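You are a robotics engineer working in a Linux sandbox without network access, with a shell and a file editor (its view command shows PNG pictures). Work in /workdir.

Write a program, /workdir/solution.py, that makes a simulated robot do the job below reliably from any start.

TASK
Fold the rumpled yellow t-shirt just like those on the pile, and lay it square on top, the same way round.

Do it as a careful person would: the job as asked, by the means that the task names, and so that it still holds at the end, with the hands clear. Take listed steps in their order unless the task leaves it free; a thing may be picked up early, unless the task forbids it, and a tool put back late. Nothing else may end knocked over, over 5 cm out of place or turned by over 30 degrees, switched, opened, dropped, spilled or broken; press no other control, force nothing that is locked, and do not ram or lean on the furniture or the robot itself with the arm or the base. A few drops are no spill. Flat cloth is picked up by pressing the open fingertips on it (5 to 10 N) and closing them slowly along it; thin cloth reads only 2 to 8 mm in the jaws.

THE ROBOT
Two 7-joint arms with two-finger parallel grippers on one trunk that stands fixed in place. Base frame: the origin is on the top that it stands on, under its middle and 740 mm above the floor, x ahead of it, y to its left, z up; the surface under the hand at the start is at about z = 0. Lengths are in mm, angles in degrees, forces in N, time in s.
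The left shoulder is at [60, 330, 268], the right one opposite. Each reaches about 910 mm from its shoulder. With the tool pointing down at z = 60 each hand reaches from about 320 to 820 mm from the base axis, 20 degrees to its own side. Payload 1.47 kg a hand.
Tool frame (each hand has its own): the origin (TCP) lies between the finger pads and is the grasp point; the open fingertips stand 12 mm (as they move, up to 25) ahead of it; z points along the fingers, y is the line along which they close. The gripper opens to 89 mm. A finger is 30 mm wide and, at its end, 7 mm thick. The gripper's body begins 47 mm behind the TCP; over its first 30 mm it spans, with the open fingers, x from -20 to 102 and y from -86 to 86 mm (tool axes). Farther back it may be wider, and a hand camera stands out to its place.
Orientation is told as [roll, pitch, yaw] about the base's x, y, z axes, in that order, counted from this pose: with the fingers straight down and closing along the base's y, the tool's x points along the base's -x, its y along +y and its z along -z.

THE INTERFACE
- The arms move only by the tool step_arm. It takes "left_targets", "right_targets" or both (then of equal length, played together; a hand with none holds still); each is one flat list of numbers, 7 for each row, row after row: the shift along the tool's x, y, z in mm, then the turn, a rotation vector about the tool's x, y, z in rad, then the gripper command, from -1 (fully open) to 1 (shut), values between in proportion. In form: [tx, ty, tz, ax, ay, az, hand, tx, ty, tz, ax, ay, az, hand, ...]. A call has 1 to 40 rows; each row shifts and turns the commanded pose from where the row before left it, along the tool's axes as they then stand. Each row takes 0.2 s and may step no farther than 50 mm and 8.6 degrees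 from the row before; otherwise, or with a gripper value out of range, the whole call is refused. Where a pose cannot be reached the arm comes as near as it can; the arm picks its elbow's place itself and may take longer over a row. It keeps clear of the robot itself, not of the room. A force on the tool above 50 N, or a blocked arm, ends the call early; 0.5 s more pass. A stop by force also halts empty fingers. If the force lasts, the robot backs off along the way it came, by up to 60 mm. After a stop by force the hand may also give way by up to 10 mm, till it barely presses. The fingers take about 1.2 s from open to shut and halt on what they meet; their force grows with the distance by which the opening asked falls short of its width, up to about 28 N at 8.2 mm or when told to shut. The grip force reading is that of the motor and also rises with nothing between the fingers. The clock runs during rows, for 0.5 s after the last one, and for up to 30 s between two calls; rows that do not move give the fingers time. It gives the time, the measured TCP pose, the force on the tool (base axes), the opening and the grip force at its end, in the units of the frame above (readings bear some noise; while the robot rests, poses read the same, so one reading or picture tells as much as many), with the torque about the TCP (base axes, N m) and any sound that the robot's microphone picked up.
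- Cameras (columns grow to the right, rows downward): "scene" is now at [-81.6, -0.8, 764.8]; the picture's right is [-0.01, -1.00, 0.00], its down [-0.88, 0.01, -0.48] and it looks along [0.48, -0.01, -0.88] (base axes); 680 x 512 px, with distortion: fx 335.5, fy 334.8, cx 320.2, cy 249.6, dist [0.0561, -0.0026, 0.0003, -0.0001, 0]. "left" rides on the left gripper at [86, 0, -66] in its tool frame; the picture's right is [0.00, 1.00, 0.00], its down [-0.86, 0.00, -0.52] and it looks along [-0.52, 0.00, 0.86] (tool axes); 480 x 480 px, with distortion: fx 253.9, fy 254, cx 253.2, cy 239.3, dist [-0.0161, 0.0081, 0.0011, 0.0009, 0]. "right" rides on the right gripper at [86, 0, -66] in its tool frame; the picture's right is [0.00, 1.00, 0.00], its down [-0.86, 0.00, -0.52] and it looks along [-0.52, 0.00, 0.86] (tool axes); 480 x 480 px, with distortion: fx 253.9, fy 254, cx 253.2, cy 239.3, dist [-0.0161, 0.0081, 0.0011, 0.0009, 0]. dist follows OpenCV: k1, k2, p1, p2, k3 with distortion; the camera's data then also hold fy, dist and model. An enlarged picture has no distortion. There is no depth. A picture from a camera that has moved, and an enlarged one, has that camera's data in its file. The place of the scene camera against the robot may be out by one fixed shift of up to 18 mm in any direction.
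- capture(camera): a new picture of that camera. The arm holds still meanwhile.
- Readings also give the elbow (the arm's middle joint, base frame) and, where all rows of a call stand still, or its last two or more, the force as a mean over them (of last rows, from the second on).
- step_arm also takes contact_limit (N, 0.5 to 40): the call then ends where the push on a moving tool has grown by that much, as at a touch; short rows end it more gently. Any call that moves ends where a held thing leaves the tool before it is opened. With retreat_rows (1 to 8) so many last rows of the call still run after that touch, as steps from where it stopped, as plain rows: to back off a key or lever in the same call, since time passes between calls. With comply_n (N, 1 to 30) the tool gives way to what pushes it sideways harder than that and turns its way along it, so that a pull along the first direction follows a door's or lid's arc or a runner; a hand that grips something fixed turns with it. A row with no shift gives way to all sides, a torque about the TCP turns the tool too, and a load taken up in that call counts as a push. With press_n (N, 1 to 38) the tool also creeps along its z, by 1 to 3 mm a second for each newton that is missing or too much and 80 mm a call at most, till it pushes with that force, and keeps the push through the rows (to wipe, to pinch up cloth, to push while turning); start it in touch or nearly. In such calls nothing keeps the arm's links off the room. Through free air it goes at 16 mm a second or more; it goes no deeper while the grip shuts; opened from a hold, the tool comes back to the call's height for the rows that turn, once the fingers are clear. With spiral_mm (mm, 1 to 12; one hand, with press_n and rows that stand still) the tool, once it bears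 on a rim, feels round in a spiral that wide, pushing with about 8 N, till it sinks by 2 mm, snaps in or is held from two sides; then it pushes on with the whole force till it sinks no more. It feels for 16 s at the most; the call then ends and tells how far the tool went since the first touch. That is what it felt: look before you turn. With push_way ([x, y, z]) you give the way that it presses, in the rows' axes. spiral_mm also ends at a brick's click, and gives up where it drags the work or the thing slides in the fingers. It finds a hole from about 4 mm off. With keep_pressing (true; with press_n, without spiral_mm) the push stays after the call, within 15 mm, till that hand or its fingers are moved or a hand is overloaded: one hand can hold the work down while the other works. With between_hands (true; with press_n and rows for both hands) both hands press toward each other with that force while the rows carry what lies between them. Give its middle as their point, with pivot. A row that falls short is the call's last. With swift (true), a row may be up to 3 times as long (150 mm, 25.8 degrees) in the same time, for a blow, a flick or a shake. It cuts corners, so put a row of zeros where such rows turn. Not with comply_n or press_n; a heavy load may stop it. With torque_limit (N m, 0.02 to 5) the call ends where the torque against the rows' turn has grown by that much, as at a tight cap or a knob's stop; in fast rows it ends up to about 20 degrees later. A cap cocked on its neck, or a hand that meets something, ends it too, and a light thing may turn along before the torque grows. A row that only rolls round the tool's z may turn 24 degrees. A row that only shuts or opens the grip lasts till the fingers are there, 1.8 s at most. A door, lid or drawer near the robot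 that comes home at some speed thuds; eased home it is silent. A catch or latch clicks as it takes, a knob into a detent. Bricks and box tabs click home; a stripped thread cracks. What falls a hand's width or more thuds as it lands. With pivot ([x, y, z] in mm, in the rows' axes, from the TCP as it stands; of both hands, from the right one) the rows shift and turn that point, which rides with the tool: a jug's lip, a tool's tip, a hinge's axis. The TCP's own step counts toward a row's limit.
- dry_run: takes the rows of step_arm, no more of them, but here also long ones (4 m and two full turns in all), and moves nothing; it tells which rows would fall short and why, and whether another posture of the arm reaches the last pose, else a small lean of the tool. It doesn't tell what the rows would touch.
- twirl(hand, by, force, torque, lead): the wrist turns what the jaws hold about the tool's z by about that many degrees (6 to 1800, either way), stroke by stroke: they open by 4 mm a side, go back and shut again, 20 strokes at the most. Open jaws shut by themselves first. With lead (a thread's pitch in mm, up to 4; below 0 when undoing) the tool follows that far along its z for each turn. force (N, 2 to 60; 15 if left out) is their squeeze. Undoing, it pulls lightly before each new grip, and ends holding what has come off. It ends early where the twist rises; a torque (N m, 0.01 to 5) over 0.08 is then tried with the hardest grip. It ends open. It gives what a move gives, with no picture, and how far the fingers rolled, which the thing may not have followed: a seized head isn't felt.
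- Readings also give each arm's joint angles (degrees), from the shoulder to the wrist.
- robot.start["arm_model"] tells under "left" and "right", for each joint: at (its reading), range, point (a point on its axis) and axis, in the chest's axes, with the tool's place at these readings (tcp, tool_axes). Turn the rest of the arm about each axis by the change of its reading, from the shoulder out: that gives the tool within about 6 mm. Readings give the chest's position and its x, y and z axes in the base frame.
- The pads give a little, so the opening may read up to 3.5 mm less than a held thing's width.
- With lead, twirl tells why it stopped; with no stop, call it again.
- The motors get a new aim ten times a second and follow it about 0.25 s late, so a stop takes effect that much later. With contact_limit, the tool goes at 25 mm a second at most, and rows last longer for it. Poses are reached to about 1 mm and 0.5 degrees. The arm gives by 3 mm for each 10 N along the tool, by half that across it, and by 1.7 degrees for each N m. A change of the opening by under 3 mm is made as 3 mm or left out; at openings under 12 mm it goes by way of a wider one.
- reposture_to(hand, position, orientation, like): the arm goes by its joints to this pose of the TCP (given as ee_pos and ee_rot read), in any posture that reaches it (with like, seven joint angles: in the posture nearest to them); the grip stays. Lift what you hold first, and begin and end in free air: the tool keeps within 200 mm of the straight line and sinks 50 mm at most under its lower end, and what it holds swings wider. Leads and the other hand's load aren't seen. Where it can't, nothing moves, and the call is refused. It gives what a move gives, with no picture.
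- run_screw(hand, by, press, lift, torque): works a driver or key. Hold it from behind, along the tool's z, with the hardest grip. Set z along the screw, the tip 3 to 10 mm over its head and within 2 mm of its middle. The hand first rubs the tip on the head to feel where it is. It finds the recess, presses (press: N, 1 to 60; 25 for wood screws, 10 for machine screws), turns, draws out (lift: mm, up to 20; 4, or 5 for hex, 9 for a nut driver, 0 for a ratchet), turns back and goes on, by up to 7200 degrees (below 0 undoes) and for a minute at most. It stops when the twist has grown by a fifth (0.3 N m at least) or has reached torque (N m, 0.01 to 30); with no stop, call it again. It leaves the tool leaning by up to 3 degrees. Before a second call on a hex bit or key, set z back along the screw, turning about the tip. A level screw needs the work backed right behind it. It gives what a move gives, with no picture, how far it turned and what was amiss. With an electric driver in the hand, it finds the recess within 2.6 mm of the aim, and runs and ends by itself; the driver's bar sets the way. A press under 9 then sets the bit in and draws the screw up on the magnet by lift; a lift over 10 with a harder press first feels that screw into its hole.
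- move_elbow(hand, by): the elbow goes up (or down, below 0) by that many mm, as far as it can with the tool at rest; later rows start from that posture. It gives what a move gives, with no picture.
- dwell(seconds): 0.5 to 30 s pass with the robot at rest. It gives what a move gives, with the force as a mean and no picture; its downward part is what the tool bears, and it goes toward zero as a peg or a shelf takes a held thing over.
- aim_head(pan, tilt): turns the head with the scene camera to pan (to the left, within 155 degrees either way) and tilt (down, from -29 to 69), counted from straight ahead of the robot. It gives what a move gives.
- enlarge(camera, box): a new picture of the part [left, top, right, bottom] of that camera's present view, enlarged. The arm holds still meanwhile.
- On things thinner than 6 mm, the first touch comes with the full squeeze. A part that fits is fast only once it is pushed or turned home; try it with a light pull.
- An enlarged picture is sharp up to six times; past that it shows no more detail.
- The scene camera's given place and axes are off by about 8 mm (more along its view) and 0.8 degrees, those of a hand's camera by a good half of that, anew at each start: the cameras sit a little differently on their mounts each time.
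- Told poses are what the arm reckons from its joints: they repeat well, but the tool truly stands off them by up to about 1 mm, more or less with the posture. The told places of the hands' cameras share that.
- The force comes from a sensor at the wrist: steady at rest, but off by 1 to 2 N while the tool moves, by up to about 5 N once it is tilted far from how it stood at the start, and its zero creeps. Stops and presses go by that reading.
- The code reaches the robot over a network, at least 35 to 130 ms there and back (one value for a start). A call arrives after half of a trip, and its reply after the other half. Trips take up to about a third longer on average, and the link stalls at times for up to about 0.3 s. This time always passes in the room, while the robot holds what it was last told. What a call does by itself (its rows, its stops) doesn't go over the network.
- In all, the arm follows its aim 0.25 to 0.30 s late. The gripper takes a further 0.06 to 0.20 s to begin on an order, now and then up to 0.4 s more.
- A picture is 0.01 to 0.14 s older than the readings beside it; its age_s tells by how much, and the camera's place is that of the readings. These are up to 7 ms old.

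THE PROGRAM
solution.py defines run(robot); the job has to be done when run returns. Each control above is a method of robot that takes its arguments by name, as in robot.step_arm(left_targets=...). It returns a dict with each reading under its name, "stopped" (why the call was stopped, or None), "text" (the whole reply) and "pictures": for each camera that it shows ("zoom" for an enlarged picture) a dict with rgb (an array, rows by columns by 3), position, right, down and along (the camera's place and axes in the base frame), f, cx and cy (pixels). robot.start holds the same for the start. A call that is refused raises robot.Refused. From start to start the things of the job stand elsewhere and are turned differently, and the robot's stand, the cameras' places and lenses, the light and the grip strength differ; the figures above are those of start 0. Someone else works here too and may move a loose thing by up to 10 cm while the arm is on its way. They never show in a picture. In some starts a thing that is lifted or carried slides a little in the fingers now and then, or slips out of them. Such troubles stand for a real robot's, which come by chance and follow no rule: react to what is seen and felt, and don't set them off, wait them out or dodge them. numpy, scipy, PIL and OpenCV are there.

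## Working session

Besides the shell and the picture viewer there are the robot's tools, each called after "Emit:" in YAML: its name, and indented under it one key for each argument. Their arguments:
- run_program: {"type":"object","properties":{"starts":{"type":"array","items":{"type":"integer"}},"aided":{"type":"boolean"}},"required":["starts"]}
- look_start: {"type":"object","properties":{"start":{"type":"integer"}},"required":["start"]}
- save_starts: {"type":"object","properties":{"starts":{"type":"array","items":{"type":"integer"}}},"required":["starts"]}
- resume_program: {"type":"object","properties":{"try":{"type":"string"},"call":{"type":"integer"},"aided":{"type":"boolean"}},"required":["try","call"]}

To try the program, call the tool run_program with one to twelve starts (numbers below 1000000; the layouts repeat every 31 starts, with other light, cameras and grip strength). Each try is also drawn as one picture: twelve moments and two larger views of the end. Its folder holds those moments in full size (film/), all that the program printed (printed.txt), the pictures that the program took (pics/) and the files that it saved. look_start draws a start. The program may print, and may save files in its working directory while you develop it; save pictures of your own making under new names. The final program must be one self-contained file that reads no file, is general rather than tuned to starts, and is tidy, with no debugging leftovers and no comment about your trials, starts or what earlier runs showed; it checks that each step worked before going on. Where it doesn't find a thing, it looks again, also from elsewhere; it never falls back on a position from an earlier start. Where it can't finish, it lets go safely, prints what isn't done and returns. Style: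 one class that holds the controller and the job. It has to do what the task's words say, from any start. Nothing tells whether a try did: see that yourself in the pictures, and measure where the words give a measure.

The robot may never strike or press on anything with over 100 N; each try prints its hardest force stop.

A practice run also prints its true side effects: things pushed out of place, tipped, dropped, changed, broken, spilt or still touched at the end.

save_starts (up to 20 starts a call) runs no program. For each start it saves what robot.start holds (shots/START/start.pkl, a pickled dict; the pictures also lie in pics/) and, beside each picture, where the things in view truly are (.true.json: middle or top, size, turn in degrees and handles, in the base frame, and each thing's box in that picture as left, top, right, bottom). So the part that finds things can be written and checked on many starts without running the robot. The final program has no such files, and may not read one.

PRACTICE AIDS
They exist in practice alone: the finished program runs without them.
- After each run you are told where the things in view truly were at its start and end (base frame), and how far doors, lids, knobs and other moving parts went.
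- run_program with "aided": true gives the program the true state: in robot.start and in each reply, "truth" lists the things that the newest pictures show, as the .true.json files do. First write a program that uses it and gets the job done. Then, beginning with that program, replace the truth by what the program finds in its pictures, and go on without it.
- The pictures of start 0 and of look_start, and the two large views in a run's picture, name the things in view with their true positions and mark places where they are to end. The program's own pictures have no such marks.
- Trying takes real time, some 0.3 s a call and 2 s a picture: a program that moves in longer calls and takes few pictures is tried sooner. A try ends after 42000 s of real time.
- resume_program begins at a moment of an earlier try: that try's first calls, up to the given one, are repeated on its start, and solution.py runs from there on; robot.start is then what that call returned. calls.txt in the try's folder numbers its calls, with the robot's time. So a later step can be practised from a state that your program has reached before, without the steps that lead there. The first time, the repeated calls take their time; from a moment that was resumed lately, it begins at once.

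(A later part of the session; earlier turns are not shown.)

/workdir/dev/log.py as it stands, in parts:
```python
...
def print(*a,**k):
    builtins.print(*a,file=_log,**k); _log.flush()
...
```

```bash
cd /workdir; sed -n 150,235p runs/022_start311/log.txt | cut -c1-420; cat runs/022_start311/calls.txt | sed -n 55,90p | cut -c1-250; cat runs/022_start311/printed.txt
```

```text
t=121.8 {'swift': True} rows=6 
     l [370, 340, 330, 0, 0, 0, 50] at [327.2, 189.1, 76.9] miss 297.8 F [-0.2, -0.3, 2.3] w 23.5 0.1 q [175, 30, -130, 173, 105, 20, 2]
     r [370, -340, 330, 0, 0, 0, 50] at [126.5, -118.5, 133.8] miss 383.2 F [0.3, -0.1, -0.2] w 23.5 0.0 q [54, -47, 32, 167, 11, 60, 17]
   TEXT left hand out of reach, approached as far as the arm can: row 1 (row 1: the arm would meet the robot's body; short by 50.0 mm and 0.0 degrees) | left joints allow a turn about the tool's z of: [0.0, -170.0] | right joints allow a turn about the tool's z of: [210.0, -270.0]
zoom
dump L07
top [(29.0, 0.72, [[550.0, 2.0, 9.0], [360.0, 181.0, 10.0], [110.0, -139.0, 13.0], [320.0, -288.0, 4.0]])]
edge 1 [103, 102, 102, 102, 103, 104, 104, 105, 106, 106, 104, 105, 104, 104, 104, 104] [102. 105.]
dry 28 every row is in reach {'left': [487.0, 72.0, 31.0, 54.0, -36.0, 26.0, 0.0], 'right': [271.0, -237.0, 31.0, 54.0, -36.0, 26.0, 0.0]}
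tuck -1 [ 23. 392.] [-70. -63.]
t=129.9 {'swift': True} rows=9 
     l [479, 73, 30, 54, 0, 0, 50] at [478.5, 74.0, 31.2] miss 1.4 F [-0.3, -0.1, 0.3] w 49.9 0.0 q [92, 47, -65, 120, 57, 53, 48]
     r [268, -229, 30, 54, 0, 0, 50] at [269.0, -231.1, 30.1] miss 2.2 F [0.1, -0.4, 0.2] w 49.6 0.0 q [22, -20, 4, 177, 3, 23, -30]
t=134.3 {'press_n': 7} rows=9 
     l [479, 73, 30, 54, 0, 0, 0] at [480.4, 73.6, 27.2] miss 3.4 F [-1.9, 0.2, 8.5] w 4.1 27.9 q [92, 48, -64, 120, 57, 52, 48]
     r [269, -231, 30, 54, 0, 0, 0] at [270.3, -230.1, 27.8] miss 2.7 F [-0.1, 0.1, 7.9] w 4.1 27.9 q [23, -19, 4, 177, 3, 22, -31]
t=136.6  rows=9 
     l [355, 169, 182, 54, 0, 0, 0] at [353.1, 169.2, 178.4] miss 3.5 F [0.0, -0.2, 0.3] w 4.1 28.0 q [142, 47, -121, 145, 42, 70, 48]
     r [138, -140, 182, 54, 0, 0, 0] at [136.8, -140.1, 178.3] miss 3.6 F [0.3, 0.0, 0.0] w 4.1 28.4 q [47, -60, 19, 167, 17, 73, -3]
t=139.5  rows=11 
     l [487, 72, 31, 54, -36, 26, 0] at [487.1, 72.4, 30.4] miss 1.1 F [1.3, -1.1, -2.6] w 4.1 28.0 q [55, 72, -49, 56, 33, 112, 68]
     r [271, -237, 31, 54, -36, 26, 0] at [272.2, -237.1, 31.5] miss 1.0 F [-0.6, -0.8, 0.6] w 4.1 28.4 q [33, 11, -31, 148, 34, 66, -80]
t=140.7  rows=3 
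     l [487, 72, 40, 54, -36, 26, 24] at [487.2, 72.2, 39.3] miss 0.7 F [1.4, -0.5, -2.5] w 24.1 0.1 q [56, 71, -49, 56, 32, 112, 67]
     r [271, -237, 40, 54, -36, 26, 24] at [271.9, -237.3, 40.0] miss 0.7 F [0.2, -1.3, 0.6] w 24.1 0.1 q [33, 10, -31, 148, 32, 67, -78]
t=141.8  rows=3 
     l [513, 53, 72, 54, -36, 26, 24] at [513.3, 53.0, 70.7] miss 1.1 F [1.2, -0.6, -2.7] w 24.1 0.0 q [54, 69, -49, 50, 33, 112, 69]
     r [297, -256, 72, 54, -36, 26, 24] at [297.2, -256.2, 72.1] miss 0.7 F [-0.1, -1.1, 0.5] w 24.1 0.0 q [30, 8, -33, 143, 27, 74, -76]
t=144.8 {'swift': True} rows=6 
     l [370, 340, 330, 0, 0, 0, 50] at [370.7, 339.7, 330.7] miss 1.0 F [0.0, -0.2, 0.0] w 49.6 0.0 q [73, -58, -44, 126, -36, 100, 39]
     r [370, -340, 330, 0, 0, 0, 50] at [370.3, -340.8, 330.8] miss 1.2 F [-0.1, -0.2, 0.3] w 49.6 0.1 q [14, -34, -12, 130, -6, 84, 5]
zoom
dump L08
top [(25.0, 0.5, [[497.0, 126.0, 5.0], [380.0, 181.0, 18.0], [114.0, -144.0, 2.0], [266.0, -248.0, 4.0]])]
edge 1 [101, 102, 103, 102, 100, 99, 96, 96, 96, 95, 94, 94, 93, 92, 91, 91] [105.  89.]
edge -1 [-84, -83, -82, -82, -82, -81, -81, -80, -79, -78, -77, -75, -76, -73, -74, -76] [-86. -73.]
strip [ 198.2 -190.    53.8] [191. 162.] 87 [271.84018874  -1.48460179] 6512.0 [-16. 425.]
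pile [ 515.7 -264.8   68.1] 0.96 daisy [ 498. -306.]
zoom
dump P09
pile [ 516.5 -266.2   68. ] 0.93 daisy [ 497. -306.]
place [196.  96. -20.] 3237 [ 29.  42.   4.  32.  16. 182. 137. 169. 229.]
t=148.8 {'swift': True} rows=1 
     r [451, -275, 344, 8, 15, 2, 89] at [451.5, -276.3, 344.6] miss 1.2 F [0.1, -0.2, 0.1] w 88.7 0.0 q [18, -29, -8, 129, -5, 64, 4]
dump P10
t=150.1 {'swift': True} rows=1 
     r [370, -340, 330, 0, 0, 0, 50] at [369.9, -340.7, 330.6] miss 0.9 F [0.0, 0.0, 0.1] w 49.6 0.1 q [15, -34, -13, 130, -7, 84, 6]
survey [[106.0, 116.0], [105.0, 107.0], [91.0, 97.0], [89.0, 90.0]] 6300.0 [-41.85849254   1.19878131]
dry 100 left hand would fall short: row 10, 11 (row 10: joint 1 at its end (1 is at the shoulder); short by 110.0 mm and 1.0 degrees; another posture of the arm reaches the last pose) {'left': [412.0, -325.0, 88.0, -22.0, 56.0, -17.0, 0.0], 'right': [533.0, -387.0, 94.0, -22.0, -2.0, 39.0, 0.0]}
dry 102 left hand would fall short: row 10, 11 (row 10: the arm is stretched; short by 25.0 mm and 0.0 degrees; another posture of the arm reaches the last pose) {'left': [416.0, -327.0, 93.0, -22.0, 41.0, -11.0, 0.0], 'right': [537.0, -388.0, 93.0, -22.0, -11.0, 42.0, 0.0]}
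dry 109 left hand would fall short: row 10, 11 (row 10: joint 1 at its end (1 is at the shoulder); short by 95.0 mm and 3.0 degrees; another posture of the arm reaches the last pose) {'left': [414.0, -320.0, 88.0, -22.0, 50.0, -31.0, 0.0], 'right': [533.0, -387.0, 94.0, -22.0, -2.0, 39.0, 0.0]}
dry 109 left hand would fall short: row 10, 11 (row 10: joint 1 at its end (1 is at the shoulder); short by 110.0 mm and 1.0 degrees; another posture of the arm reaches the last pose) {'left': [412.0, -325.0, 88.0, -22.0, 56.0, -17.0, 0.0], 'right': [536.0, -382.0, 97.0, -22.0, -8.0, 25.0, 0.0]}
dry 110 every row is in reach {'left': [413.0, -326.0, 91.0, -22.0, 49.0, -14.0, 0.0], 'right': [537.0, -388.0, 93.0, -22.0, -11.0, 42.0, 0.0]}
rolled 177 {'left': array([14., 14., 14., 14.]), 'right': array([ 9., 14., 14., 14.])}
t=155.7 {'swift': True} rows=9 
     l [261, 8, 36, -36, 29, -21, 50] at [259.7, 7.5, 35.1] miss 1.2 F [-0.6, -0.4, 2.4] w 49.6 0.1 q [53, 4, 5, 153, -130, 17, 149]
     r [361, -65, 33, -36, -10, 7, 50] at [362.0, -65.7, 33.4] miss 1.3 F [0.1, -0.5, 0.5] w 49.6 0.1 q [26, 11, 12, 140, 17, 34, 59]
t=160.8 {'press_n': 7} rows=9 
     l [261, 8, 35, -36, 29, -21, 0] at [264.5, 3.7, 32.6] miss 6.6 F [-0.5, -1.1, 7.9] w 6.1 21.2 q [52, 5, 5, 152, -131, 17, 149]
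     r [361, -65, 33, -36, -10, 7, 0] at [362.5, -64.2, 31.4] miss 2.5 F [-0.5, -0.7, 7.2] w 7.5 20.3 q [26, 12, 12, 140, 17, 33, 58]
t=165.9  rows=23 
     l [499, -113, 251, -22, 47, -19, 0] at [498.2, -111.8, 247.0] miss 3.9 F [-0.6, -0.8, 2.5] w 5.5 20.5 q [51, 9, -5, 118, -73, 18, 89]
     r [624, -166, 258, -22, -24, 10, 0] at [622.7, -166.7, 255.7] miss 2.8 F [-0.2, -0.1, 0.4] w 7.2 20.3 q [7, 40, 5, 56, 12, 100, 34]
zoom
t=169.4  rows=14 
     l [413, -325, 91, -22, 49, -14, 0] at [416.3, -324.6, 96.3] miss 6.8 F [0.9, 3.4, 10.9] w 6.1 21.0 q [70, 50, -2, 79, -71, 41, 100]
     r [536, -388, 93, -22, -11, 42, 0] at [536.1, -388.2, 94.0] miss 1.3 F [0.4, -0.6, 2.2] w 7.2 20.3 q [-24, 32, 2, 101, 33, 80, -16]
t=170.5  rows=3 
     l [413, -325, 102, -22, 49, -14, 30] at [414.4, -324.7, 101.4] miss 2.0 F [-0.7, -0.8, 2.7] w 29.9 0.1 q [70, 49, -1, 79, -70, 41, 99]
     r [536, -388, 103, -22, -11, 42, 30] at [535.6, -388.4, 103.7] miss 0.9 F [0.1, -1.1, 0.5] w 30.4 0.0 q [-24, 31, 2, 100, 33, 81, -16]
t=172.4  rows=3 
     l [381, -315, 130, -22, 49, -14, 30] at [387.7, -317.4, 123.7] miss 9.5 F [-0.6, -0.8, 2.8] w 29.9 0.0 q [72, 43, 0, 85, -70, 42, 100]
     r [544, -418, 136, -22, -11, 42, 30] at [544.2, -418.1, 135.5] miss 0.1 F [0.0, -1.0, 0.5] w 30.4 0.0 q [1, 37, -35, 92, 47, 97, -24]
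   TEXT left hand out of reach, approached as far as the arm can: row 3 (row 3: the arm would meet the other arm; short by 8.0 mm and 0.0 degrees) | left joints allow a turn about the tool's z of: [270.0, -110.0] | right joints allow a turn about the tool's z of: [150.0, -10.0] | stops so far: 1, the hardest at 70 N
t=173.9 {'swift': True} rows=11 
     l [370, 340, 330, 0, 0, 0, 50] at [387.6, -317.5, 137.7] miss 685.3 F [-1.0, -0.8, 2.8] w 29.9 0.1 q [69, 42, 3, 83, -64, 43, 93]
     r [370, -340, 330, 0, 0, 0, 50] at [544.3, -418.6, 160.7] miss 255.4 F [-0.2, -0.8, 0.6] w 30.4 0.0 q [6, 31, -38, 95, 42, 93, -21]
   TEXT left hand out of reach, approached as far as the arm can: row 1 (row 1: the arm would meet the other arm; short by 10.0 mm and 3.0 degrees) | left joints allow a turn about the tool's z of: [270.0, -120.0] | right joints allow a turn about the tool's z of: [140.0, -160.0] | stops so far: 1, the hardest at 70 N
t=180.5 {'swift': True} rows=1 
     r [451, -275, 344, 8, 15, 2, 89] at [451.6, -274.7, 343.2] miss 1.1 F [-0.1, -0.1, 0.2] w 88.7 0.0 q [4, -28, 3, 129, 2, 65, -2]
dump P11
t=181.3 {'swift': True} rows=1 
     r [439, -186, 294, 8, 15, 2, 89] at [438.5, -185.6, 293.4] miss 0.9 F [0.0, 0.3, -0.3] w 88.7 0.0 q [8, -26, 13, 135, 3, 56, 10]
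t=182.5 {'swift': True} rows=2 
     r [464, -364, 294, 8, 15, 2, 89] at [464.4, -365.1, 292.7] miss 1.6 F [-0.1, 0.3, 0.4] w 88.7 0.1 q [1, -26, -7, 135, 1, 56, -14]
truth [{'name': 'daisy t-shirt', 'centre': [508.0, -268.0, 76.0], 'corners': [[636.0, -203.0, 77.0], [448.0, -146.0, 84.0], [401.0, -321.0, 72.0], [550.0, -398.0, 77.0]], 'top_z': 100.0, 'own_corners': [[456.0, -143.0, 67.0], [569.0, -194.0, 81.0], [481.0, -205.0, 74.0], [549.0, -219.0, 81.0]], 'lies_open': 0.28, 'neck': [564.0, -171.0, 67.0]}]
55 118.4 s step_arm
56 119.6 s step_arm
57 121.0 s step_arm
58 121.8 s step_arm
59 123.9 s reposture_to
60 126.5 s reposture_to
61 126.5 s enlarge
62 126.7 s capture
63 126.8 s dry_run
64 129.9 s step_arm
65 134.3 s step_arm
66 136.6 s step_arm
67 139.5 s step_arm
68 140.7 s step_arm
69 141.8 s step_arm
70 144.8 s step_arm
71 146.9 s reposture_to
72 147.0 s enlarge
73 147.1 s capture
74 147.2 s capture
75 147.3 s enlarge
76 148.8 s step_arm
77 148.8 s capture
78 150.1 s step_arm
79 151.8 s dry_run
80 151.8 s dry_run
81 151.9 s dry_run
82 151.9 s dry_run
83 152.0 s dry_run
84 155.7 s step_arm
85 160.8 s step_arm
86 165.9 s step_arm
87 166.0 s enlarge
88 169.4 s step_arm
89 170.5 s step_arm
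90 172.4 s step_arm
```

```bash
cd /workdir; sed -n 108,153p runs/022_start311/log.txt | cut -c1-330; ls runs/022_start311/film | head -30
```

```text
t=88.3 {'swift': True} rows=11 
     l [425, 141, 520, -68, 0, 0, 0] at [427.0, 141.7, 516.0] miss 4.5 F [-0.1, -0.3, 0.1] w 4.3 17.1 q [28, 0, -1, 68, 0, 113, -41]
     r [343, -86, 520, 28, 0, 0, 0] at [340.3, -84.7, 515.0] miss 5.6 F [-0.2, -0.3, 0.3] w 3.5 28.3 q [34, -9, 6, 78, 1, 112, 12]
t=90.0 {'contact_limit': 3} rows=33 STOP stopped in row 6 (right hand): the force on the tool changed by as much as was asked; the 
     l [481, 295, 520, -68, 0, 0, 0] at [434.1, 159.9, 516.8] miss 143.6 F [-0.9, -3.2, -0.1] w 4.3 17.5 q [26, -1, -2, 68, 0, 113, -44]
     r [286, -240, 520, 28, 0, 0, 0] at [334.0, -102.5, 515.5] miss 145.8 F [1.1, 2.6, 0.0] w 3.5 27.9 q [33, -12, 5, 81, 1, 111, 10]
zoom
hanging 281 390.0 11.0
place [ 208. -204.   56.] 8436 [ 18.  30. 220.   4.  -5. 156.  40.  13.  77.  35.]
t=98.3 {'swift': True} rows=33 
     l [103, -116, 36, 8, 0, 0, 0] at [103.4, -116.1, 34.5] miss 1.2 F [1.6, -0.6, 0.0] w 4.3 16.5 q [40, 22, 43, 132, -27, 34, 112]
     r [329, -269, 36, 104, 0, 0, 0] at [327.8, -268.7, 35.4] miss 1.1 F [-1.2, 0.5, 0.2] w 3.5 27.3 q [12, -12, 1, 168, 1, 23, -92]
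t=99.9  rows=1 
     l [103, -116, 36, 8, 0, 0, 45] at [103.0, -115.4, 34.1] miss 1.6 F [0.3, 0.1, 0.2] w 45.2 0.0 q [40, 22, 43, 132, -27, 34, 112]
     r [329, -269, 36, 104, 0, 0, 45] at [327.9, -268.6, 35.4] miss 1.0 F [-0.1, -0.1, 0.0] w 44.7 0.0 q [12, -12, 1, 168, 1, 23, -92]
t=102.6 {'swift': True} rows=8 
     l [370, 340, 330, 0, 0, 0, 50] at [369.2, 341.2, 329.5] miss 1.5 F [0.5, -0.6, 0.3] w 51.3 0.1 q [16, -34, -13, 130, -7, 83, 6]
     r [370, -340, 330, 0, 0, 0, 50] at [369.4, -340.7, 329.8] miss 0.9 F [-0.1, -0.1, 0.3] w 50.8 0.0 q [-16, -34, 10, 130, 6, 83, -8]
pile [ 515.7 -264.9   68. ] 0.96 daisy [ 498. -306.]
zoom
dump L06
flat [ 198. -207.   54.] 0.88 303.0 22.0 6140.0 [277.0267069    4.05528983] True
dry 165 every row is in reach {'left': [350.0, 173.0, 33.0, 54.0, 36.0, -26.0, 0.0], 'right': [139.0, -129.0, 37.0, 54.0, 16.0, -12.0, 0.0]}
tuck 1 [ 33. 392.] [85. 85.]
t=106.0 {'swift': True} rows=8 
     l [359, 160, 30, 54, 0, 0, 50] at [359.6, 161.1, 29.6] miss 1.3 F [0.2, -0.3, 0.2] w 49.6 0.0 q [13, 2, 17, 155, -2, 24, 85]
     r [148, -130, 30, 54, 0, 0, 50] at [146.6, -130.7, 30.4] miss 1.8 F [-0.1, -0.4, 0.3] w 50.8 0.0 q [47, -26, 31, 178, 30, 27, -6]
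t=111.1 {'press_n': 7} rows=9 
     l [359, 160, 30, 54, 0, 0, 0] at [361.2, 160.2, 27.2] miss 3.6 F [0.1, -0.1, 8.6] w 4.9 27.9 q [12, 2, 16, 155, -1, 23, 84]
     r [148, -130, 30, 54, 0, 0, 0] at [147.6, -129.2, 27.8] miss 2.8 F [0.4, 0.3, 3.8] w 3.5 27.9 q [46, -24, 31, 178, 30, 25, -6]
t=113.6  rows=9 
     l [489, 71, 182, 54, 0, 0, 0] at [486.9, 71.0, 177.1] miss 4.8 F [0.1, -0.3, 0.6] w 4.9 27.8 q [15, 9, 17, 115, -4, 56, 88]
     r [273, -226, 182, 54, 0, 0, 0] at [273.3, -227.4, 178.7] miss 3.2 F [0.3, 0.0, -0.3] w 3.5 27.0 q [20, -48, 5, 163, 4, 65, -32]
t=118.4  rows=11 
     l [350, 173, 33, 54, 36, -26, 0] at [349.1, 172.2, 33.7] miss 0.8 F [-0.1, -0.3, 2.7] w 4.9 27.8 q [137, 30, -92, 167, 142, 32, -30]
     r [139, -129, 37, 54, 16, -12, 0] at [139.0, -126.6, 38.0] miss 2.2 F [0.6, 0.2, 0.1] w 3.5 28.1 q [42, -24, 49, 172, 3, 36, 30]
t=119.6  rows=3 
     l [350, 173, 42, 54, 36, -26, 24] at [349.1, 172.5, 42.1] miss 0.7 F [-0.2, -0.7, 2.4] w 23.5 0.1 q [142, 30, -97, 168, 139, 31, -28]
     r [139, -127, 42, 54, 16, -12, 24] at [138.9, -127.3, 41.4] miss 1.0 F [0.1, 0.2, -0.3] w 23.5 0.0 q [43, -26, 48, 172, 4, 36, 29]
t=121.0  rows=3 
     l [328, 189, 77, 54, 36, -26, 24] at [327.1, 189.1, 77.2] miss 0.6 F [0.0, 0.1, 1.7] w 23.5 0.0 q [175, 31, -130, 173, 105, 19, 2]
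     r [127, -118, 84, 54, 16, -12, 24] at [126.5, -118.7, 84.2] miss 1.2 F [-0.1, 0.6, -0.3] w 23.5 0.1 q [50, -35, 43, 169, 8, 50, 26]
t=121.8 {'swift': True} rows=6 
     l [370, 340, 330, 0, 0, 0, 50] at [327.2, 189.1, 76.9] miss 297.8 F [-0.2, -0.3, 2.3] w 23.5 0.1 q [175, 30, -130, 173, 105, 20, 2]
     r [370, -340, 330, 0, 0, 0, 50] at [126.5, -118.5, 133.8] miss 383.2 F [0.3, -0.1, -0.2] w 23.5 0.0 q [54, -47, 32, 167, 11, 60, 17]
   TEXT left hand out of reach, approached as far as the arm can: row 1 (row 1: the arm would meet the robot's body; short by 50.0 mm and 0.0 degrees) | left joints allow a turn about the tool's z of: [0.0, -170.0] | right joints allow a turn about the tool's z of: [210.0, -270.0]
00_0s.png
01_15s.png
02_18s.png
03_40s.png
04_73s.png
05_85s.png
06_118s.png
07_134s.png
08_156s.png
09_189s.png
10_213s.png
11_229s.png
```

```bash
cd /workdir; grep -h "TEXT" runs/02[0-2]_start*/log.txt runs/01[5-9]_start*/log.txt | grep -o "(row [0-9]*: [a-z' 0-9]*" | sed 's/(row [0-9]*: //' | sort | uniq -c | sort -rn; grep -l "stops so far" runs/*/log.txt | while read f; do echo $f $(grep -o "stops so far.*" $f | tail -1); done
```

```text
     21 the arm would meet the other arm
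     10 the arm would meet the robot's body
      3 joint 1 at its end 
runs/017_start187/log.txt stops so far: 1, the hardest at 50 N | stopped in row 9 (right hand): the force on the tool passed its limit at 50 N (the readings are from after the stop); the commanded pose is now the measured one
runs/022_start311/log.txt stops so far: 1, the hardest at 70 N
```

```bash
cd /workdir; for f in runs/01[5-9]_start*/log.txt runs/02*_start*/log.txt; do grep -n -B3 "robot's body\|joint 1 at its end (1 is at the shoulder); short.*|" $f | grep -v "^--" | grep -v "dry" | cut -c1-230 | sed "s#^#${f:5:12} #"; done | head -90
```

```text
015_start0/l 44-43 12 {'left': [-31, 24], 'right': [-17, 15]} # every row is in reach
015_start0/l 45-44 13 {'left': [13, 18], 'right': [-2, 27]} # every row is in reach
015_start0/l 46-45 16 {'left': [15, 17], 'right': [21, 17]} # left hand would fall short: row 3 (row 3: the arm would meet the other arm; short by 33.0 mm and 3.0 degrees; no clear posture reaches the last pose from here; it does with the tool
015_start0/l 47:46 18 {'left': [-6, 23], 'right': [-6, 26]} # left hand would fall short: row 3 (row 3: the arm would meet the robot's body; short by 37.0 mm and 2.0 degrees; no clear posture reaches the last pose from here; it does with the t
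015_start0/l 84-83 12 {'left': [3, 21], 'right': [38, 27]} # every row is in reach
015_start0/l 85-84 13 {'left': [-9, 18], 'right': [22, 29]} # every row is in reach
015_start0/l 86-85 16 {'left': [11, 25], 'right': [36, 16]} # left hand would fall short: row 3 (row 3: the arm would meet the other arm; short by 9.0 mm and 1.0 degrees; no clear posture reaches the last pose from here; it does with the tool 
015_start0/l 87:86 18 {'left': [-14, 30], 'right': [42, 15]} # left hand would fall short: row 3 (row 3: the arm would meet the robot's body; short by 4.0 mm and 0.0 degrees; no clear posture reaches the last pose from here; it does with the t
015_start0/l 101-100 2 {'left': [23, 27], 'right': [-19, 22]} # left hand would fall short: row 3 (row 3: the arm would meet the other arm; short by 64.0 mm and 10.0 degrees; no clear posture reaches the last pose from here; it does with the t
015_start0/l 102-101 3 {'left': [-30, 29], 'right': [42, 22]} # every row is in reach
015_start0/l 103-102 9 {'left': [23, 14], 'right': [8, 19]} # left hand would fall short: row 3 (row 3: the arm would meet the other arm; short by 22.0 mm and 3.0 degrees; no clear posture reaches the last pose from here; it does with the tool
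015_start0/l 104:103 12 {'left': [-33, 16], 'right': [32, 24]} # right hand would fall short: row 3 (row 3: the arm would meet the robot's body; short by 24.0 mm and 6.0 degrees; no clear posture reaches the last pose from here; it does with t
015_start0/l 121-120 2 {'left': [-32, 29], 'right': [-6, 22]} # every row is in reach
015_start0/l 122-121 3 {'left': [24, 28], 'right': [15, 15]} # left hand would fall short: row 3 (row 3: the arm would meet the other arm; short by 39.0 mm and 6.0 degrees; no clear posture reaches the last pose from here; it does with the too
015_start0/l 123-122 9 {'left': [21, 24], 'right': [9, 15]} # left hand would fall short: row 3 (row 3: the arm would meet the other arm; short by 6.0 mm and 1.0 degrees; another posture of the arm reaches the last pose)
015_start0/l 124:123 12 {'left': [-16, 24], 'right': [-4, 23]} # left hand would fall short: row 3 (row 3: the arm would meet the robot's body; short by 13.0 mm and 1.0 degrees; no clear posture reaches the last pose from here; it does with th
015_start0/l 125-124 13 {'left': [0, 20], 'right': [-5, 16]} # every row is in reach
015_start0/l 126:125 16 {'left': [17, 29], 'right': [15, 29]} # left hand would fall short: row 3 (row 3: the arm would meet the robot's body; short by 15.0 mm and 2.0 degrees; no clear posture reaches the last pose from here; it does with the
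015_start0/l 135-134 19 {'left': [-6, 17], 'right': [36, 28]} # every row is in reach
015_start0/l 136-135 4 {'left': [14, 18], 'right': [-5, 26]} # every row is in reach
015_start0/l 137-136 0 {'left': [-2, 20], 'right': [29, 16]} # every row is in reach
015_start0/l 138:137 16 {'left': [6, 25], 'right': [45, 18]} # left hand would fall short: row 3 (row 3: the arm would meet the robot's body; short by 8.0 mm and 0.0 degrees; no clear posture reaches the last pose from here; it does with the t
015_start0/l 139:138 18 {'left': [7, 27], 'right': [21, 23]} # left hand would fall short: row 3 (row 3: the arm would meet the robot's body; short by 44.0 mm and 2.0 degrees; no clear posture reaches the last pose from here; it does with the 
015_start0/l 145-144 13 {'left': [-5, 29], 'right': [-7, 16]} # every row is in reach
015_start0/l 146-145 16 {'left': [-6, 25], 'right': [32, 15]} # every row is in reach
015_start0/l 147-146 18 {'left': [13, 14], 'right': [-17, 22]} # left hand would fall short: row 3 (row 3: the arm would meet the other arm; short by 34.0 mm and 3.0 degrees; no clear posture reaches the last pose from here; it does with the t
015_start0/l 148:147 22 {'left': [19, 30], 'right': [2, 21]} # left hand would fall short: row 3 (row 3: the arm would meet the robot's body; short by 63.0 mm and 8.0 degrees; no clear posture reaches the last pose from here) | right hand woul
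015_start0/l 155-154 19 {'left': [22, 16], 'right': [16, 25]} # every row is in reach
015_start0/l 156-155 4 {'left': [15, 24], 'right': [23, 28]} # every row is in reach
015_start0/l 157-156 0 {'left': [-26, 14], 'right': [36, 19]} # every row is in reach
015_start0/l 158:157 16 {'left': [21, 22], 'right': [26, 28]} # left hand would fall short: row 3 (row 3: the arm would meet the robot's body; short by 35.0 mm and 5.0 degrees; no clear posture reaches the last pose from here; it does with the
015_start0/l 161-160 2 {'left': [-9, 19], 'right': [1, 21]} # every row is in reach
015_start0/l 162-161 3 {'left': [-29, 20], 'right': [3, 26]} # every row is in reach
015_start0/l 163-162 9 {'left': [1, 30], 'right': [22, 20]} # every row is in reach
015_start0/l 164:163 12 {'left': [10, 20], 'right': [37, 26]} # left hand would fall short: row 3 (row 3: the arm would meet the other arm; short by 49.0 mm and 4.0 degrees; no clear posture reaches the last pose from here; it does with the to
015_start0/l 165-164 13 {'left': [-8, 21], 'right': [-10, 16]} # every row is in reach
015_start0/l 166:165 16 {'left': [9, 29], 'right': [25, 29]} # left hand would fall short: row 3 (row 3: the arm would meet the robot's body; short by 32.0 mm and 2.0 degrees; no clear posture reaches the last pose from here; it does with the 
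015_start0/l 183-182 9 {'left': [-34, 28], 'right': [-18, 19]} # every row is in reach
015_start0/l 184-183 12 {'left': [-13, 28], 'right': [-10, 14]} # every row is in reach
015_start0/l 185-184 13 {'left': [15, 29], 'right': [6, 27]} # every row is in reach
015_start0/l 186:185 16 {'left': [17, 19], 'right': [22, 22]} # left hand would fall short: row 3 (row 3: the arm would meet the robot's body; short by 41.0 mm and 4.0 degrees; no clear posture reaches the last pose from here; it does with the
015_start0/l 203-202 9 {'left': [-6, 27], 'right': [38, 15]} # every row is in reach
015_start0/l 204-203 12 {'left': [-7, 15], 'right': [-7, 15]} # every row is in reach
015_start0/l 205-204 13 {'left': [18, 19], 'right': [29, 27]} # every row is in reach
015_start0/l 206:205 16 {'left': [21, 26], 'right': [7, 19]} # left hand would fall short: row 3 (row 3: the arm would meet the robot's body; short by 37.0 mm and 5.0 degrees; no clear posture reaches the last pose from here) | right hand woul
015_start0/l 265-264 13 {'left': [23, 26], 'right': [16, 20]} # every row is in reach
015_start0/l 266-265 16 {'left': [-18, 15], 'right': [-5, 21]} # every row is in reach
015_start0/l 267-266 18 {'left': [-7, 25], 'right': [29, 17]} # every row is in reach
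015_start0/l 268:267 22 {'left': [-24, 18], 'right': [23, 18]} # left hand would fall short: row 3 (row 3: the arm would meet the robot's body; short by 25.0 mm and 4.0 degrees; no clear posture reaches the last pose from here)
015_start0/l 315-314 19 {'left': [3, 14], 'right': [4, 25]} # every row is in reach
015_start0/l 316-315 4 {'left': [-26, 17], 'right': [30, 29]} # every row is in reach
015_start0/l 317-316 0 {'left': [-1, 18], 'right': [-17, 23]} # every row is in reach
015_start0/l 318:317 16 {'left': [9, 30], 'right': [0, 16]} # left hand would fall short: row 3 (row 3: the arm would meet the robot's body; short by 16.0 mm and 1.0 degrees; no clear posture reaches the last pose from here; it does with the t
018_start218 105-t=101.8 {'swift': True} rows=33 
018_start218 106-     l [103, -116, 36, 65, 0, 0, 0] at [110.5, -110.9, 35.3] miss 9.4 F [2.5, -1.3, 0.8] w 3.1 26.9 q [150, 38, -67, 130, 52, 46, 114]
018_start218 107-     r [329, -269, 36, 106, 0, 0, 0] at [329.8, -273.1, 35.9] miss 4.4 F [-2.7, 1.7, 0.4] w 3.1 6.0 q [0, -12, 14, 168, 6, 24, -98]
018_start218 108:   TEXT left hand out of reach, approached as far as the arm can: row 33 (row 33: the arm would meet the robot's body; short by 6.0 mm and 0.0 degrees) | left joints allow a turn about the tool's z of: [320.0, 0.0] | right joi
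018_start220 196-t=176.4  rows=3 
018_start220 197-     l [190, 119, 83, 6, 5, -45, 24] at [184.3, 100.4, 42.6] miss 44.8 F [-0.2, 0.4, 0.2] w 24.4 0.0 q [51, -20, 11, 176, 77, 21, -5]
018_start220 198-     r [496, 158, 73, 6, 5, -44, 24] at [503.1, 141.7, 47.5] miss 31.0 F [0.3, 1.2, 0.0] w 24.4 0.1 q [69, 72, -30, 43, -3, 87, 49]
018_start220 199:   TEXT left hand out of reach, approached as far as the arm can: row 1 (row 1: the arm would meet the robot's body; short by 14.0 mm and 1.0 degrees) | left joints allow a turn about the tool's z of: [10.0, -50.0] | right joi
018_start220 200-t=178.0 {'swift': True} rows=7 
018_start220 201-     l [370, 340, 330, 0, 0, 0, 50] at [184.3, 100.3, 42.6] miss 417.8 F [-0.2, 0.1, 0.3] w 24.4 0.0 q [51, -20, 11, 176, 77, 21, -5]
018_start220 202-     r [370, -340, 330, 0, 0, 0, 50] at [503.8, 140.3, 97.4] miss 550.2 F [0.3, 1.4, -0.1] w 24.4 0.0 q [70, 65, -31, 47, -4, 87, 47]
018_start220 203:   TEXT left hand out of reach, approached as far as the arm can: row 1 (row 1: the arm would meet the robot's body; short by 50.0 mm and 0.0 degrees) | left joints allow a turn about the tool's z of: [10.0, -50.0] | right joi
018_start222 91-take {'left': [640.0, -51.0, 30.0, -9.0, 0.0, -0.0, 50.0]} 54
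018_start222 92-t=81.3 {'swift': True} rows=9 
018_start222 93-     l [640, -51, 30, -9, 0, 0, 50] at [620.9, -24.3, 103.2] miss 79.8 F [0.4, 0.4, -0.2] w 50.9 0.1 q [175, -79, -93, 66, -79, 92, 47]
018_start222 94:   TEXT left hand out of reach, approached as far as the arm can: row 6 (row 6: joint 1 at its end (1 is at the shoulder); short by 32.0 mm and 5.0 degrees) | left joints allow a turn about the tool's z of: [220.0, -120.0]
018_start222 99-t=83.7 {'swift': True} rows=8 
018_start222 100-     l [370, 340, 330, 0, 0, 0, 50] at [621.6, -23.2, 113.9] miss 491.8 F [0.1, -0.1, 0.0] w 44.8 0.0 q [176, -78, -92, 65, -78, 93, 47]
018_start222 101-     r [370, -340, 330, 0, 0, 0, 50] at [399.7, -159.7, 85.8] miss 305.0 F [-0.3, -0.4, 0.2] w 45.1 0.2 q [41, -3, -14, 146, -2, 36, 138]
018_start222 102:   TEXT left hand out of reach, approached as far as the arm can: row 1 (row 1: joint 1 at its end (1 is at the shoulder); short by 39.0 mm and 0.0 degrees) | left joints allow a turn about the tool's z of: [220.0, -120.0] | r
019_start276 133-t=121.3  rows=3 
019_start276 134-     l [208, 137, 83, 8, 6, -45, 24] at [203.5, 117.6, 44.0] miss 43.6 F [-0.1, -0.2, 0.1] w 24.0 0.1 q [38, -21, 13, 176, 72, 27, -8]
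019_start276 135-     r [551, 185, 72, 8, 6, -44, 24] at [563.5, 172.5, 47.4] miss 30.0 F [0.0, 0.0, 0.6] w 23.5 0.1 q [57, 73, -4, 37, -33, 78, 57]
019_start276 136:   TEXT left hand out of reach, approached as far as the arm can: row 1 (row 1: the arm would meet the robot's body; short by 13.0 mm and 1.0 degrees) | left joints allow a turn about the tool's z of: [0.0, -70.0] | right join
019_start276 137-t=122.2 {'swift': True} rows=8 
019_start276 138-     l [370, 340, 330, 0, 0, 0, 50] at [203.6, 117.4, 44.1] miss 398.7 F [-0.1, -0.1, 0.1] w 24.0 0.1 q [38, -21, 13, 176, 72, 27, -8]
019_start276 139-     r [370, -340, 330, 0, 0, 0, 50] at [563.3, 172.2, 95.2] miss 595.7 F [-0.1, -0.1, -0.2] w 23.5 0.0 q [57, 67, -4, 40, -33, 79, 56]
019_start276 140:   TEXT left hand out of reach, approached as far as the arm can: row 1 (row 1: the arm would meet the robot's body; short by 50.0 mm and 0.0 degrees) | left joints allow a turn about the tool's z of: [0.0, -70.0] | right join
020_start292 133-t=116.3  rows=3 
020_start292 134-     l [209, 118, 79, 5, 4, -45, 24] at [206.2, 107.9, 61.6] miss 20.5 F [-0.3, -0.1, -0.5] w 23.9 0.1 q [36, -26, 14, 176, 73, 31, -11]
020_start292 135-     r [545, 146, 72, 5, 4, -45, 24] at [550.0, 139.1, 60.9] miss 13.8 F [-0.1, -0.2, -0.5] w 23.9 0.0 q [53, 69, 4, 40, -37, 86, 58]
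020_start292 136:   TEXT left hand out of reach, approached as far as the arm can: row 2 (row 2: the arm would meet the robot's body; short by 6.0 mm and 0.0 degrees) | left joints allow a turn about the tool's z of: [0.0, -30.0] | right joint
020_start292 137-t=118.0 {'swift': True} rows=7 
020_start292 138-     l [370, 340, 330, 0, 0, 0, 50] at [206.2, 107.8, 61.6] miss 390.9 F [-0.2, 0.0, -0.5] w 23.9 0.1 q [36, -26, 14, 176, 73, 31, -11]
020_start292 139-     r [370, -340, 330, 0, 0, 0, 50] at [548.5, 139.0, 108.7] miss 557.0 F [-0.2, -0.3, -0.7] w 23.9 0.0 q [53, 63, 4, 43, -37, 88, 57]
020_start292 140:   TEXT left hand out of reach, approached as far as the arm can: row 1 (row 1: the arm would meet the robot's body; short by 50.0 mm and 0.0 degrees) | left joints allow a turn about the tool's z of: [0.0, -30.0] | right join
020_start295 92-take {'left': [284.0, -132.0, 30.0, 24.0, -0.0, -0.0, 50.0]} 51
```

View /workdir/runs/022_start311/film.png

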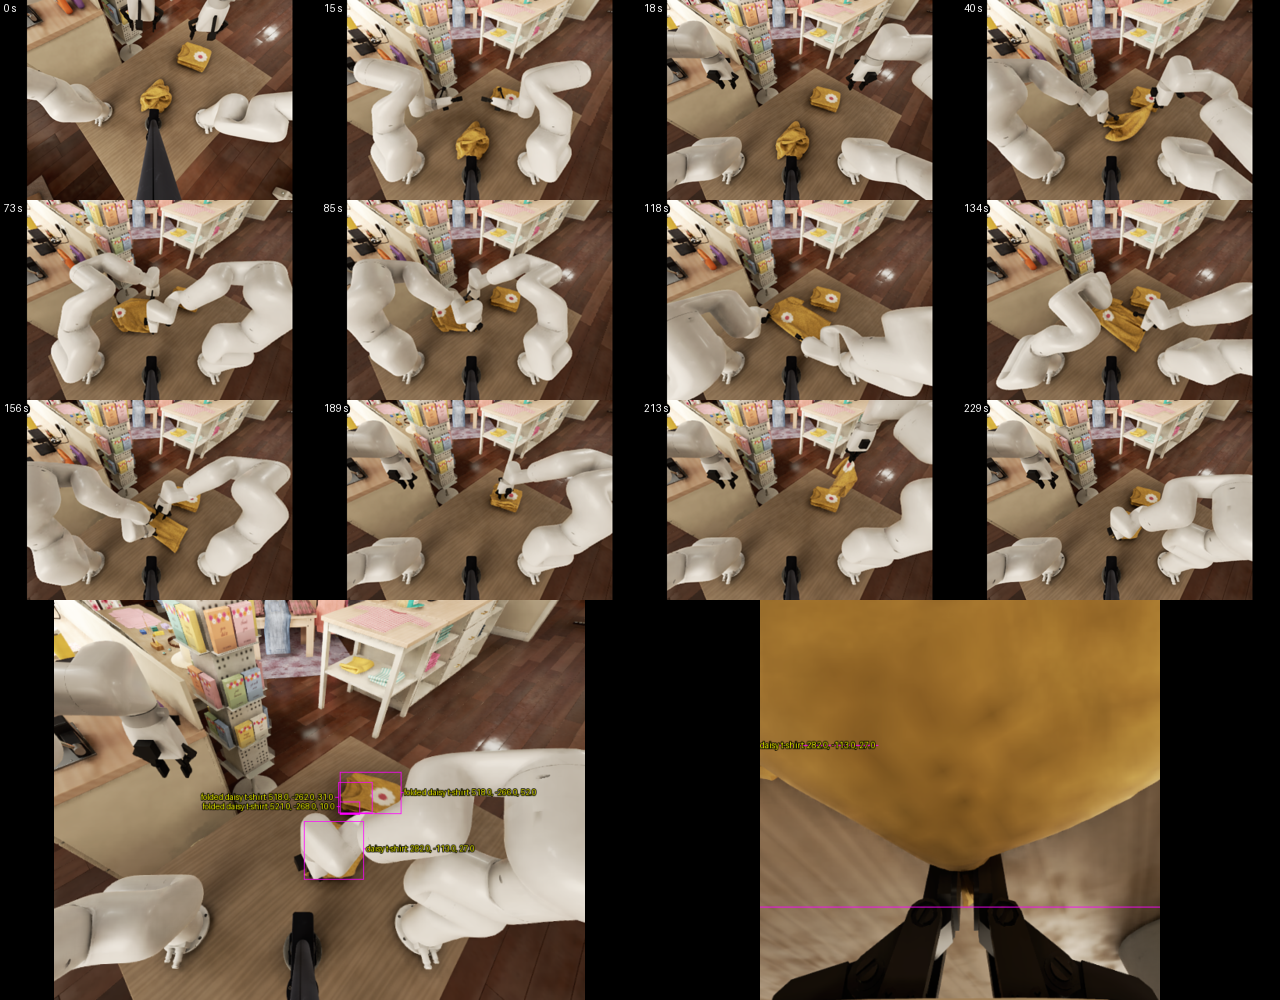

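```bash
cd /workdir/dev; cat > w1.py <<'E'
import re,glob,numpy as np,sys
from scipy.spatial.transform import Rotation as R
rows=[]
for f in sorted(glob.glob('../runs/01[89]_*/log.txt')+glob.glob('../runs/02*_*/log.txt')):
    last={}
    t=None
    for line in open(f):
        if line.startswith('t='): t=line.split()[0]
        m=re.match(r'\s+([lr]) (\[.*?\]) at (\[.*?\]) miss ([\d.]+) .* q (\[.*\])',line)
        if not m: continue
        h=m[1]; p=np.array(eval(m[2]),float); a=np.array(eval(m[3])); miss=float(m[4]); q=np.array(eval(m[5]))
        S=np.array([60,330 if h=='l' else -330.])
        off=a[:2]-S; r=np.hypot(*off); al=off/r
        prev=last.get(h); last[h]=q
        if miss>25: continue
        asked=p[4:6]@al
        k=.28 if f>='../runs/021' else None
        lean=p[4:6].copy()
        if k: lean+=al*(min(asked,np.clip(min(.45*(r-195),k*(r-195)),-35,90))-asked)
        L=np.radians(np.hypot(*lean)); d=lean/max(np.hypot(*lean),1e-6)
        fing=np.r_[np.sin(L)*d,-np.cos(L)]
        w=a-247*fing
        wr=np.hypot(*(w[:2]-S))
        if a[2]<100 and wr<270 and asked>8: rows.append((wr,w[2]-268,r,asked,f[8:20],t,h,q.tolist(),prev.tolist() if prev is not None else None))
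for x in sorted(rows): print('%4.0f %4.0f r=%3.0f ask=%2.0f'%x[:4],*x[4:8])
E
python3 w1.py | grep -v "^.*01[89]_" | head -70
```

```text
  86   -9 r=237 ask=43 020_start293 t=186.8 l [91, -61, -62, 179, -51, 46, 90]
  91  -51 r=249 ask=44 020_start293 t=185.6 l [100, -37, -74, 179, -64, 18, 98]
  94  -59 r=249 ask=44 020_start293 t=184.3 l [103, -30, -77, 179, -68, 11, 100]
 133  -52 r=266 ask=41 020_start295 t=127.5 l [38, -19, 20, 174, 83, 26, -16]
 133  -60 r=266 ask=41 020_start295 t=126.3 l [36, -16, 22, 173, 88, 26, -21]
 139  -32 r=266 ask=40 020_start292 t=116.3 l [36, -26, 14, 176, 73, 31, -11]
 142  -54 r=275 ask=40 020_start292 t=114.6 l [73, -16, -19, 173, 87, 16, -25]
 142  -62 r=275 ask=40 020_start292 t=113.4 l [74, -13, -20, 171, 93, 17, -31]
 153  -16 r=271 ask=38 020_start303 t=242.4 r [36, -29, 11, 176, 68, 35, -12]
 157  -20 r=270 ask=38 020_start295 t=155.3 r [30, -29, 17, 175, 70, 40, -17]
 159  -18 r=259 ask=37 020_start287 t=138.1 r [21, -30, 15, 175, 63, 45, -17]
 159  -55 r=275 ask=39 020_start287 t=136.8 r [27, -15, 20, 172, 87, 33, -33]
 160  -53 r=244 ask=34 020_start307 t=114.0 l [84, -46, -91, 176, -40, 26, 40]
 160  -19 r=282 ask=39 020_start287 t=156.5 l [124, -56, -73, 162, 114, -29, -73]
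 160  -54 r=290 ask=40 020_start303 t=240.6 r [50, -12, 6, 170, 100, 25, -40]
 160  -61 r=291 ask=40 020_start303 t=239.4 r [50, -9, 6, 169, 103, 25, -43]
 161  -61 r=276 ask=38 020_start287 t=135.6 r [27, -12, 20, 171, 91, 32, -38]
 161  -16 r=273 ask=37 020_start288 t=204.3 r [38, -28, 5, 176, 67, 34, -14]
 161  -16 r=264 ask=36 020_start303 t=218.9 l [30, -29, 8, 175, 64, 39, -16]
 162  -56 r=289 ask=40 020_start295 t=154.1 r [35, -13, 22, 171, 98, 30, -39]
 163  -61 r=243 ask=33 020_start307 t=112.8 l [87, -44, -95, 176, -42, 22, 39]
 164  -62 r=289 ask=39 020_start295 t=152.9 r [34, -10, 22, 170, 102, 30, -45]
 165  -62 r=282 ask=38 020_start303 t=216.4 l [37, -10, 11, 170, 95, 29, -41]
 165  -54 r=283 ask=38 020_start303 t=217.7 l [37, -13, 11, 171, 92, 29, -37]
 166  -23 r=291 ask=39 020_start296 t=183.5 l [37, -24, 12, 174, 83, 31, -23]
 167  -53 r=292 ask=39 020_start288 t=202.7 r [51, -12, 2, 170, 99, 26, -42]
 168  -62 r=293 ask=39 020_start288 t=201.4 r [50, -9, 1, 169, 103, 26, -47]
 169  -17 r=267 ask=35 020_start288 t=182.6 l [37, -27, -3, 175, 61, 36, -17]
 170  -15 r=235 ask=31 020_start307 t=115.2 l [69, -59, -80, 174, -37, 44, 37]
 170  -54 r=305 ask=40 020_start287 t=154.2 l [59, -9, -5, 168, 110, 25, -52]
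 171  -62 r=285 ask=37 020_start288 t=178.8 l [60, -9, -15, 170, 96, 27, -46]
 171  -54 r=285 ask=37 020_start288 t=180.8 l [59, -12, -14, 170, 90, 26, -40]
 173  -17 r=262 ask=34 020_start296 t=165.9 r [27, -26, 3, 174, 62, 42, -23]
 173  -54 r=279 ask=36 020_start296 t=164.6 r [35, -13, 7, 171, 87, 33, -40]
 174  -18 r=272 ask=35 020_start292 t=138.7 r [26, -25, 12, 173, 69, 42, -25]
 174  -62 r=279 ask=36 020_start296 t=163.3 r [35, -9, 7, 170, 90, 32, -44]
 174  -63 r=305 ask=39 020_start287 t=152.9 l [54, -6, 0, 167, 113, 26, -55]
 176  -54 r=290 ask=37 020_start292 t=137.4 r [32, -11, 16, 170, 94, 33, -44]
 178  -58 r=314 ask=41 020_start296 t=182.0 l [38, -8, 16, 167, 115, 28, -54]
 179  -63 r=313 ask=40 020_start296 t=180.8 l [37, -5, 16, 167, 118, 29, -59]
 180  -63 r=290 ask=37 020_start292 t=136.2 r [32, -8, 16, 169, 99, 33, -50]
 180  -40 r=329 ask=44 022_start311 t=118.4 l [137, 30, -92, 167, 142, 32, -30]
 180  -31 r=329 ask=44 022_start311 t=119.6 l [142, 30, -97, 168, 139, 31, -28]
 181   22 r=302 ask=44 022_start311 t=121.0 l [175, 31, -130, 173, 105, 19, 2]
 191   15 r=244 ask=43 022_start324 t=176.3 l [96, -38, -66, 180, -58, 21, 96]
 192    6 r=244 ask=44 022_start324 t=175.1 l [98, -33, -68, 180, -59, 16, 97]
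 194   60 r=233 ask=43 022_start324 t=177.6 l [91, -62, -58, 179, -49, 48, 92]
 198  -16 r=287 ask=41 022_start332 t=193.1 r [51, -14, 10, 171, 99, 22, -31]
 198  -24 r=287 ask=41 022_start332 t=191.8 r [51, -11, 10, 170, 103, 22, -36]
 198  -48 r=320 ask=40 022_start322 t=182.6 r [56, -5, 1, 166, 123, 27, -62]
 198  -39 r=320 ask=40 022_start322 t=183.8 r [56, -7, 1, 166, 120, 26, -58]
 202  -54 r=341 ask=40 021_start307 t=146.8 r [43, -3, 12, 164, 128, 32, -69]
 202  -27 r=300 ask=39 022_start318 t=165.4 l [61, -11, -6, 169, 105, 23, -46]
 202  -36 r=301 ask=39 022_start318 t=164.1 l [61, -8, -7, 168, 109, 24, -50]
 202  -63 r=341 ask=40 021_start307 t=145.7 r [43, 0, 11, 164, 130, 32, -72]
 202   -8 r=313 ask=39 021_start307 t=148.1 r [45, -18, 10, 171, 102, 28, -41]
 203    7 r=295 ask=39 022_start322 t=185.1 r [61, -24, -6, 174, 84, 21, -23]
 204   28 r=268 ask=40 022_start332 t=196.3 r [130, -60, -70, 161, 115, -38, -66]
 208   16 r=280 ask=38 022_start318 t=167.9 l [125, -59, -72, 161, 114, -33, -72]
 209  -18 r=276 ask=38 022_start318 t=146.0 r [26, -16, 22, 172, 87, 33, -32]
 209  -27 r=276 ask=38 022_start318 t=144.7 r [26, -13, 22, 171, 90, 32, -36]
 209  -23 r=269 ask=38 022_start332 t=165.9 l [60, -14, -11, 173, 83, 25, -31]
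 209  -16 r=270 ask=38 022_start332 t=167.9 l [58, -17, -11, 174, 78, 25, -26]
 216   22 r=260 ask=36 022_start318 t=147.2 r [20, -31, 17, 175, 64, 45, -16]
 216   24 r=255 ask=36 022_start332 t=169.7 l [30, -31, 7, 176, 56, 42, -10]
 218  -15 r=252 ask=36 022_start322 t=164.8 l [38, -18, -2, 174, 65, 34, -23]
 218  -23 r=251 ask=35 022_start322 t=163.6 l [38, -15, -2, 173, 69, 33, -27]
 225  -20 r=247 ask=33 021_start307 t=119.6 l [83, -58, -98, 174, -58, 34, 50]
 225  -28 r=246 ask=33 021_start307 t=118.3 l [86, -56, -101, 173, -60, 32, 50]
 226   20 r=241 ask=33 022_start322 t=166.0 l [27, -29, -4, 174, 46, 46, -13]
```

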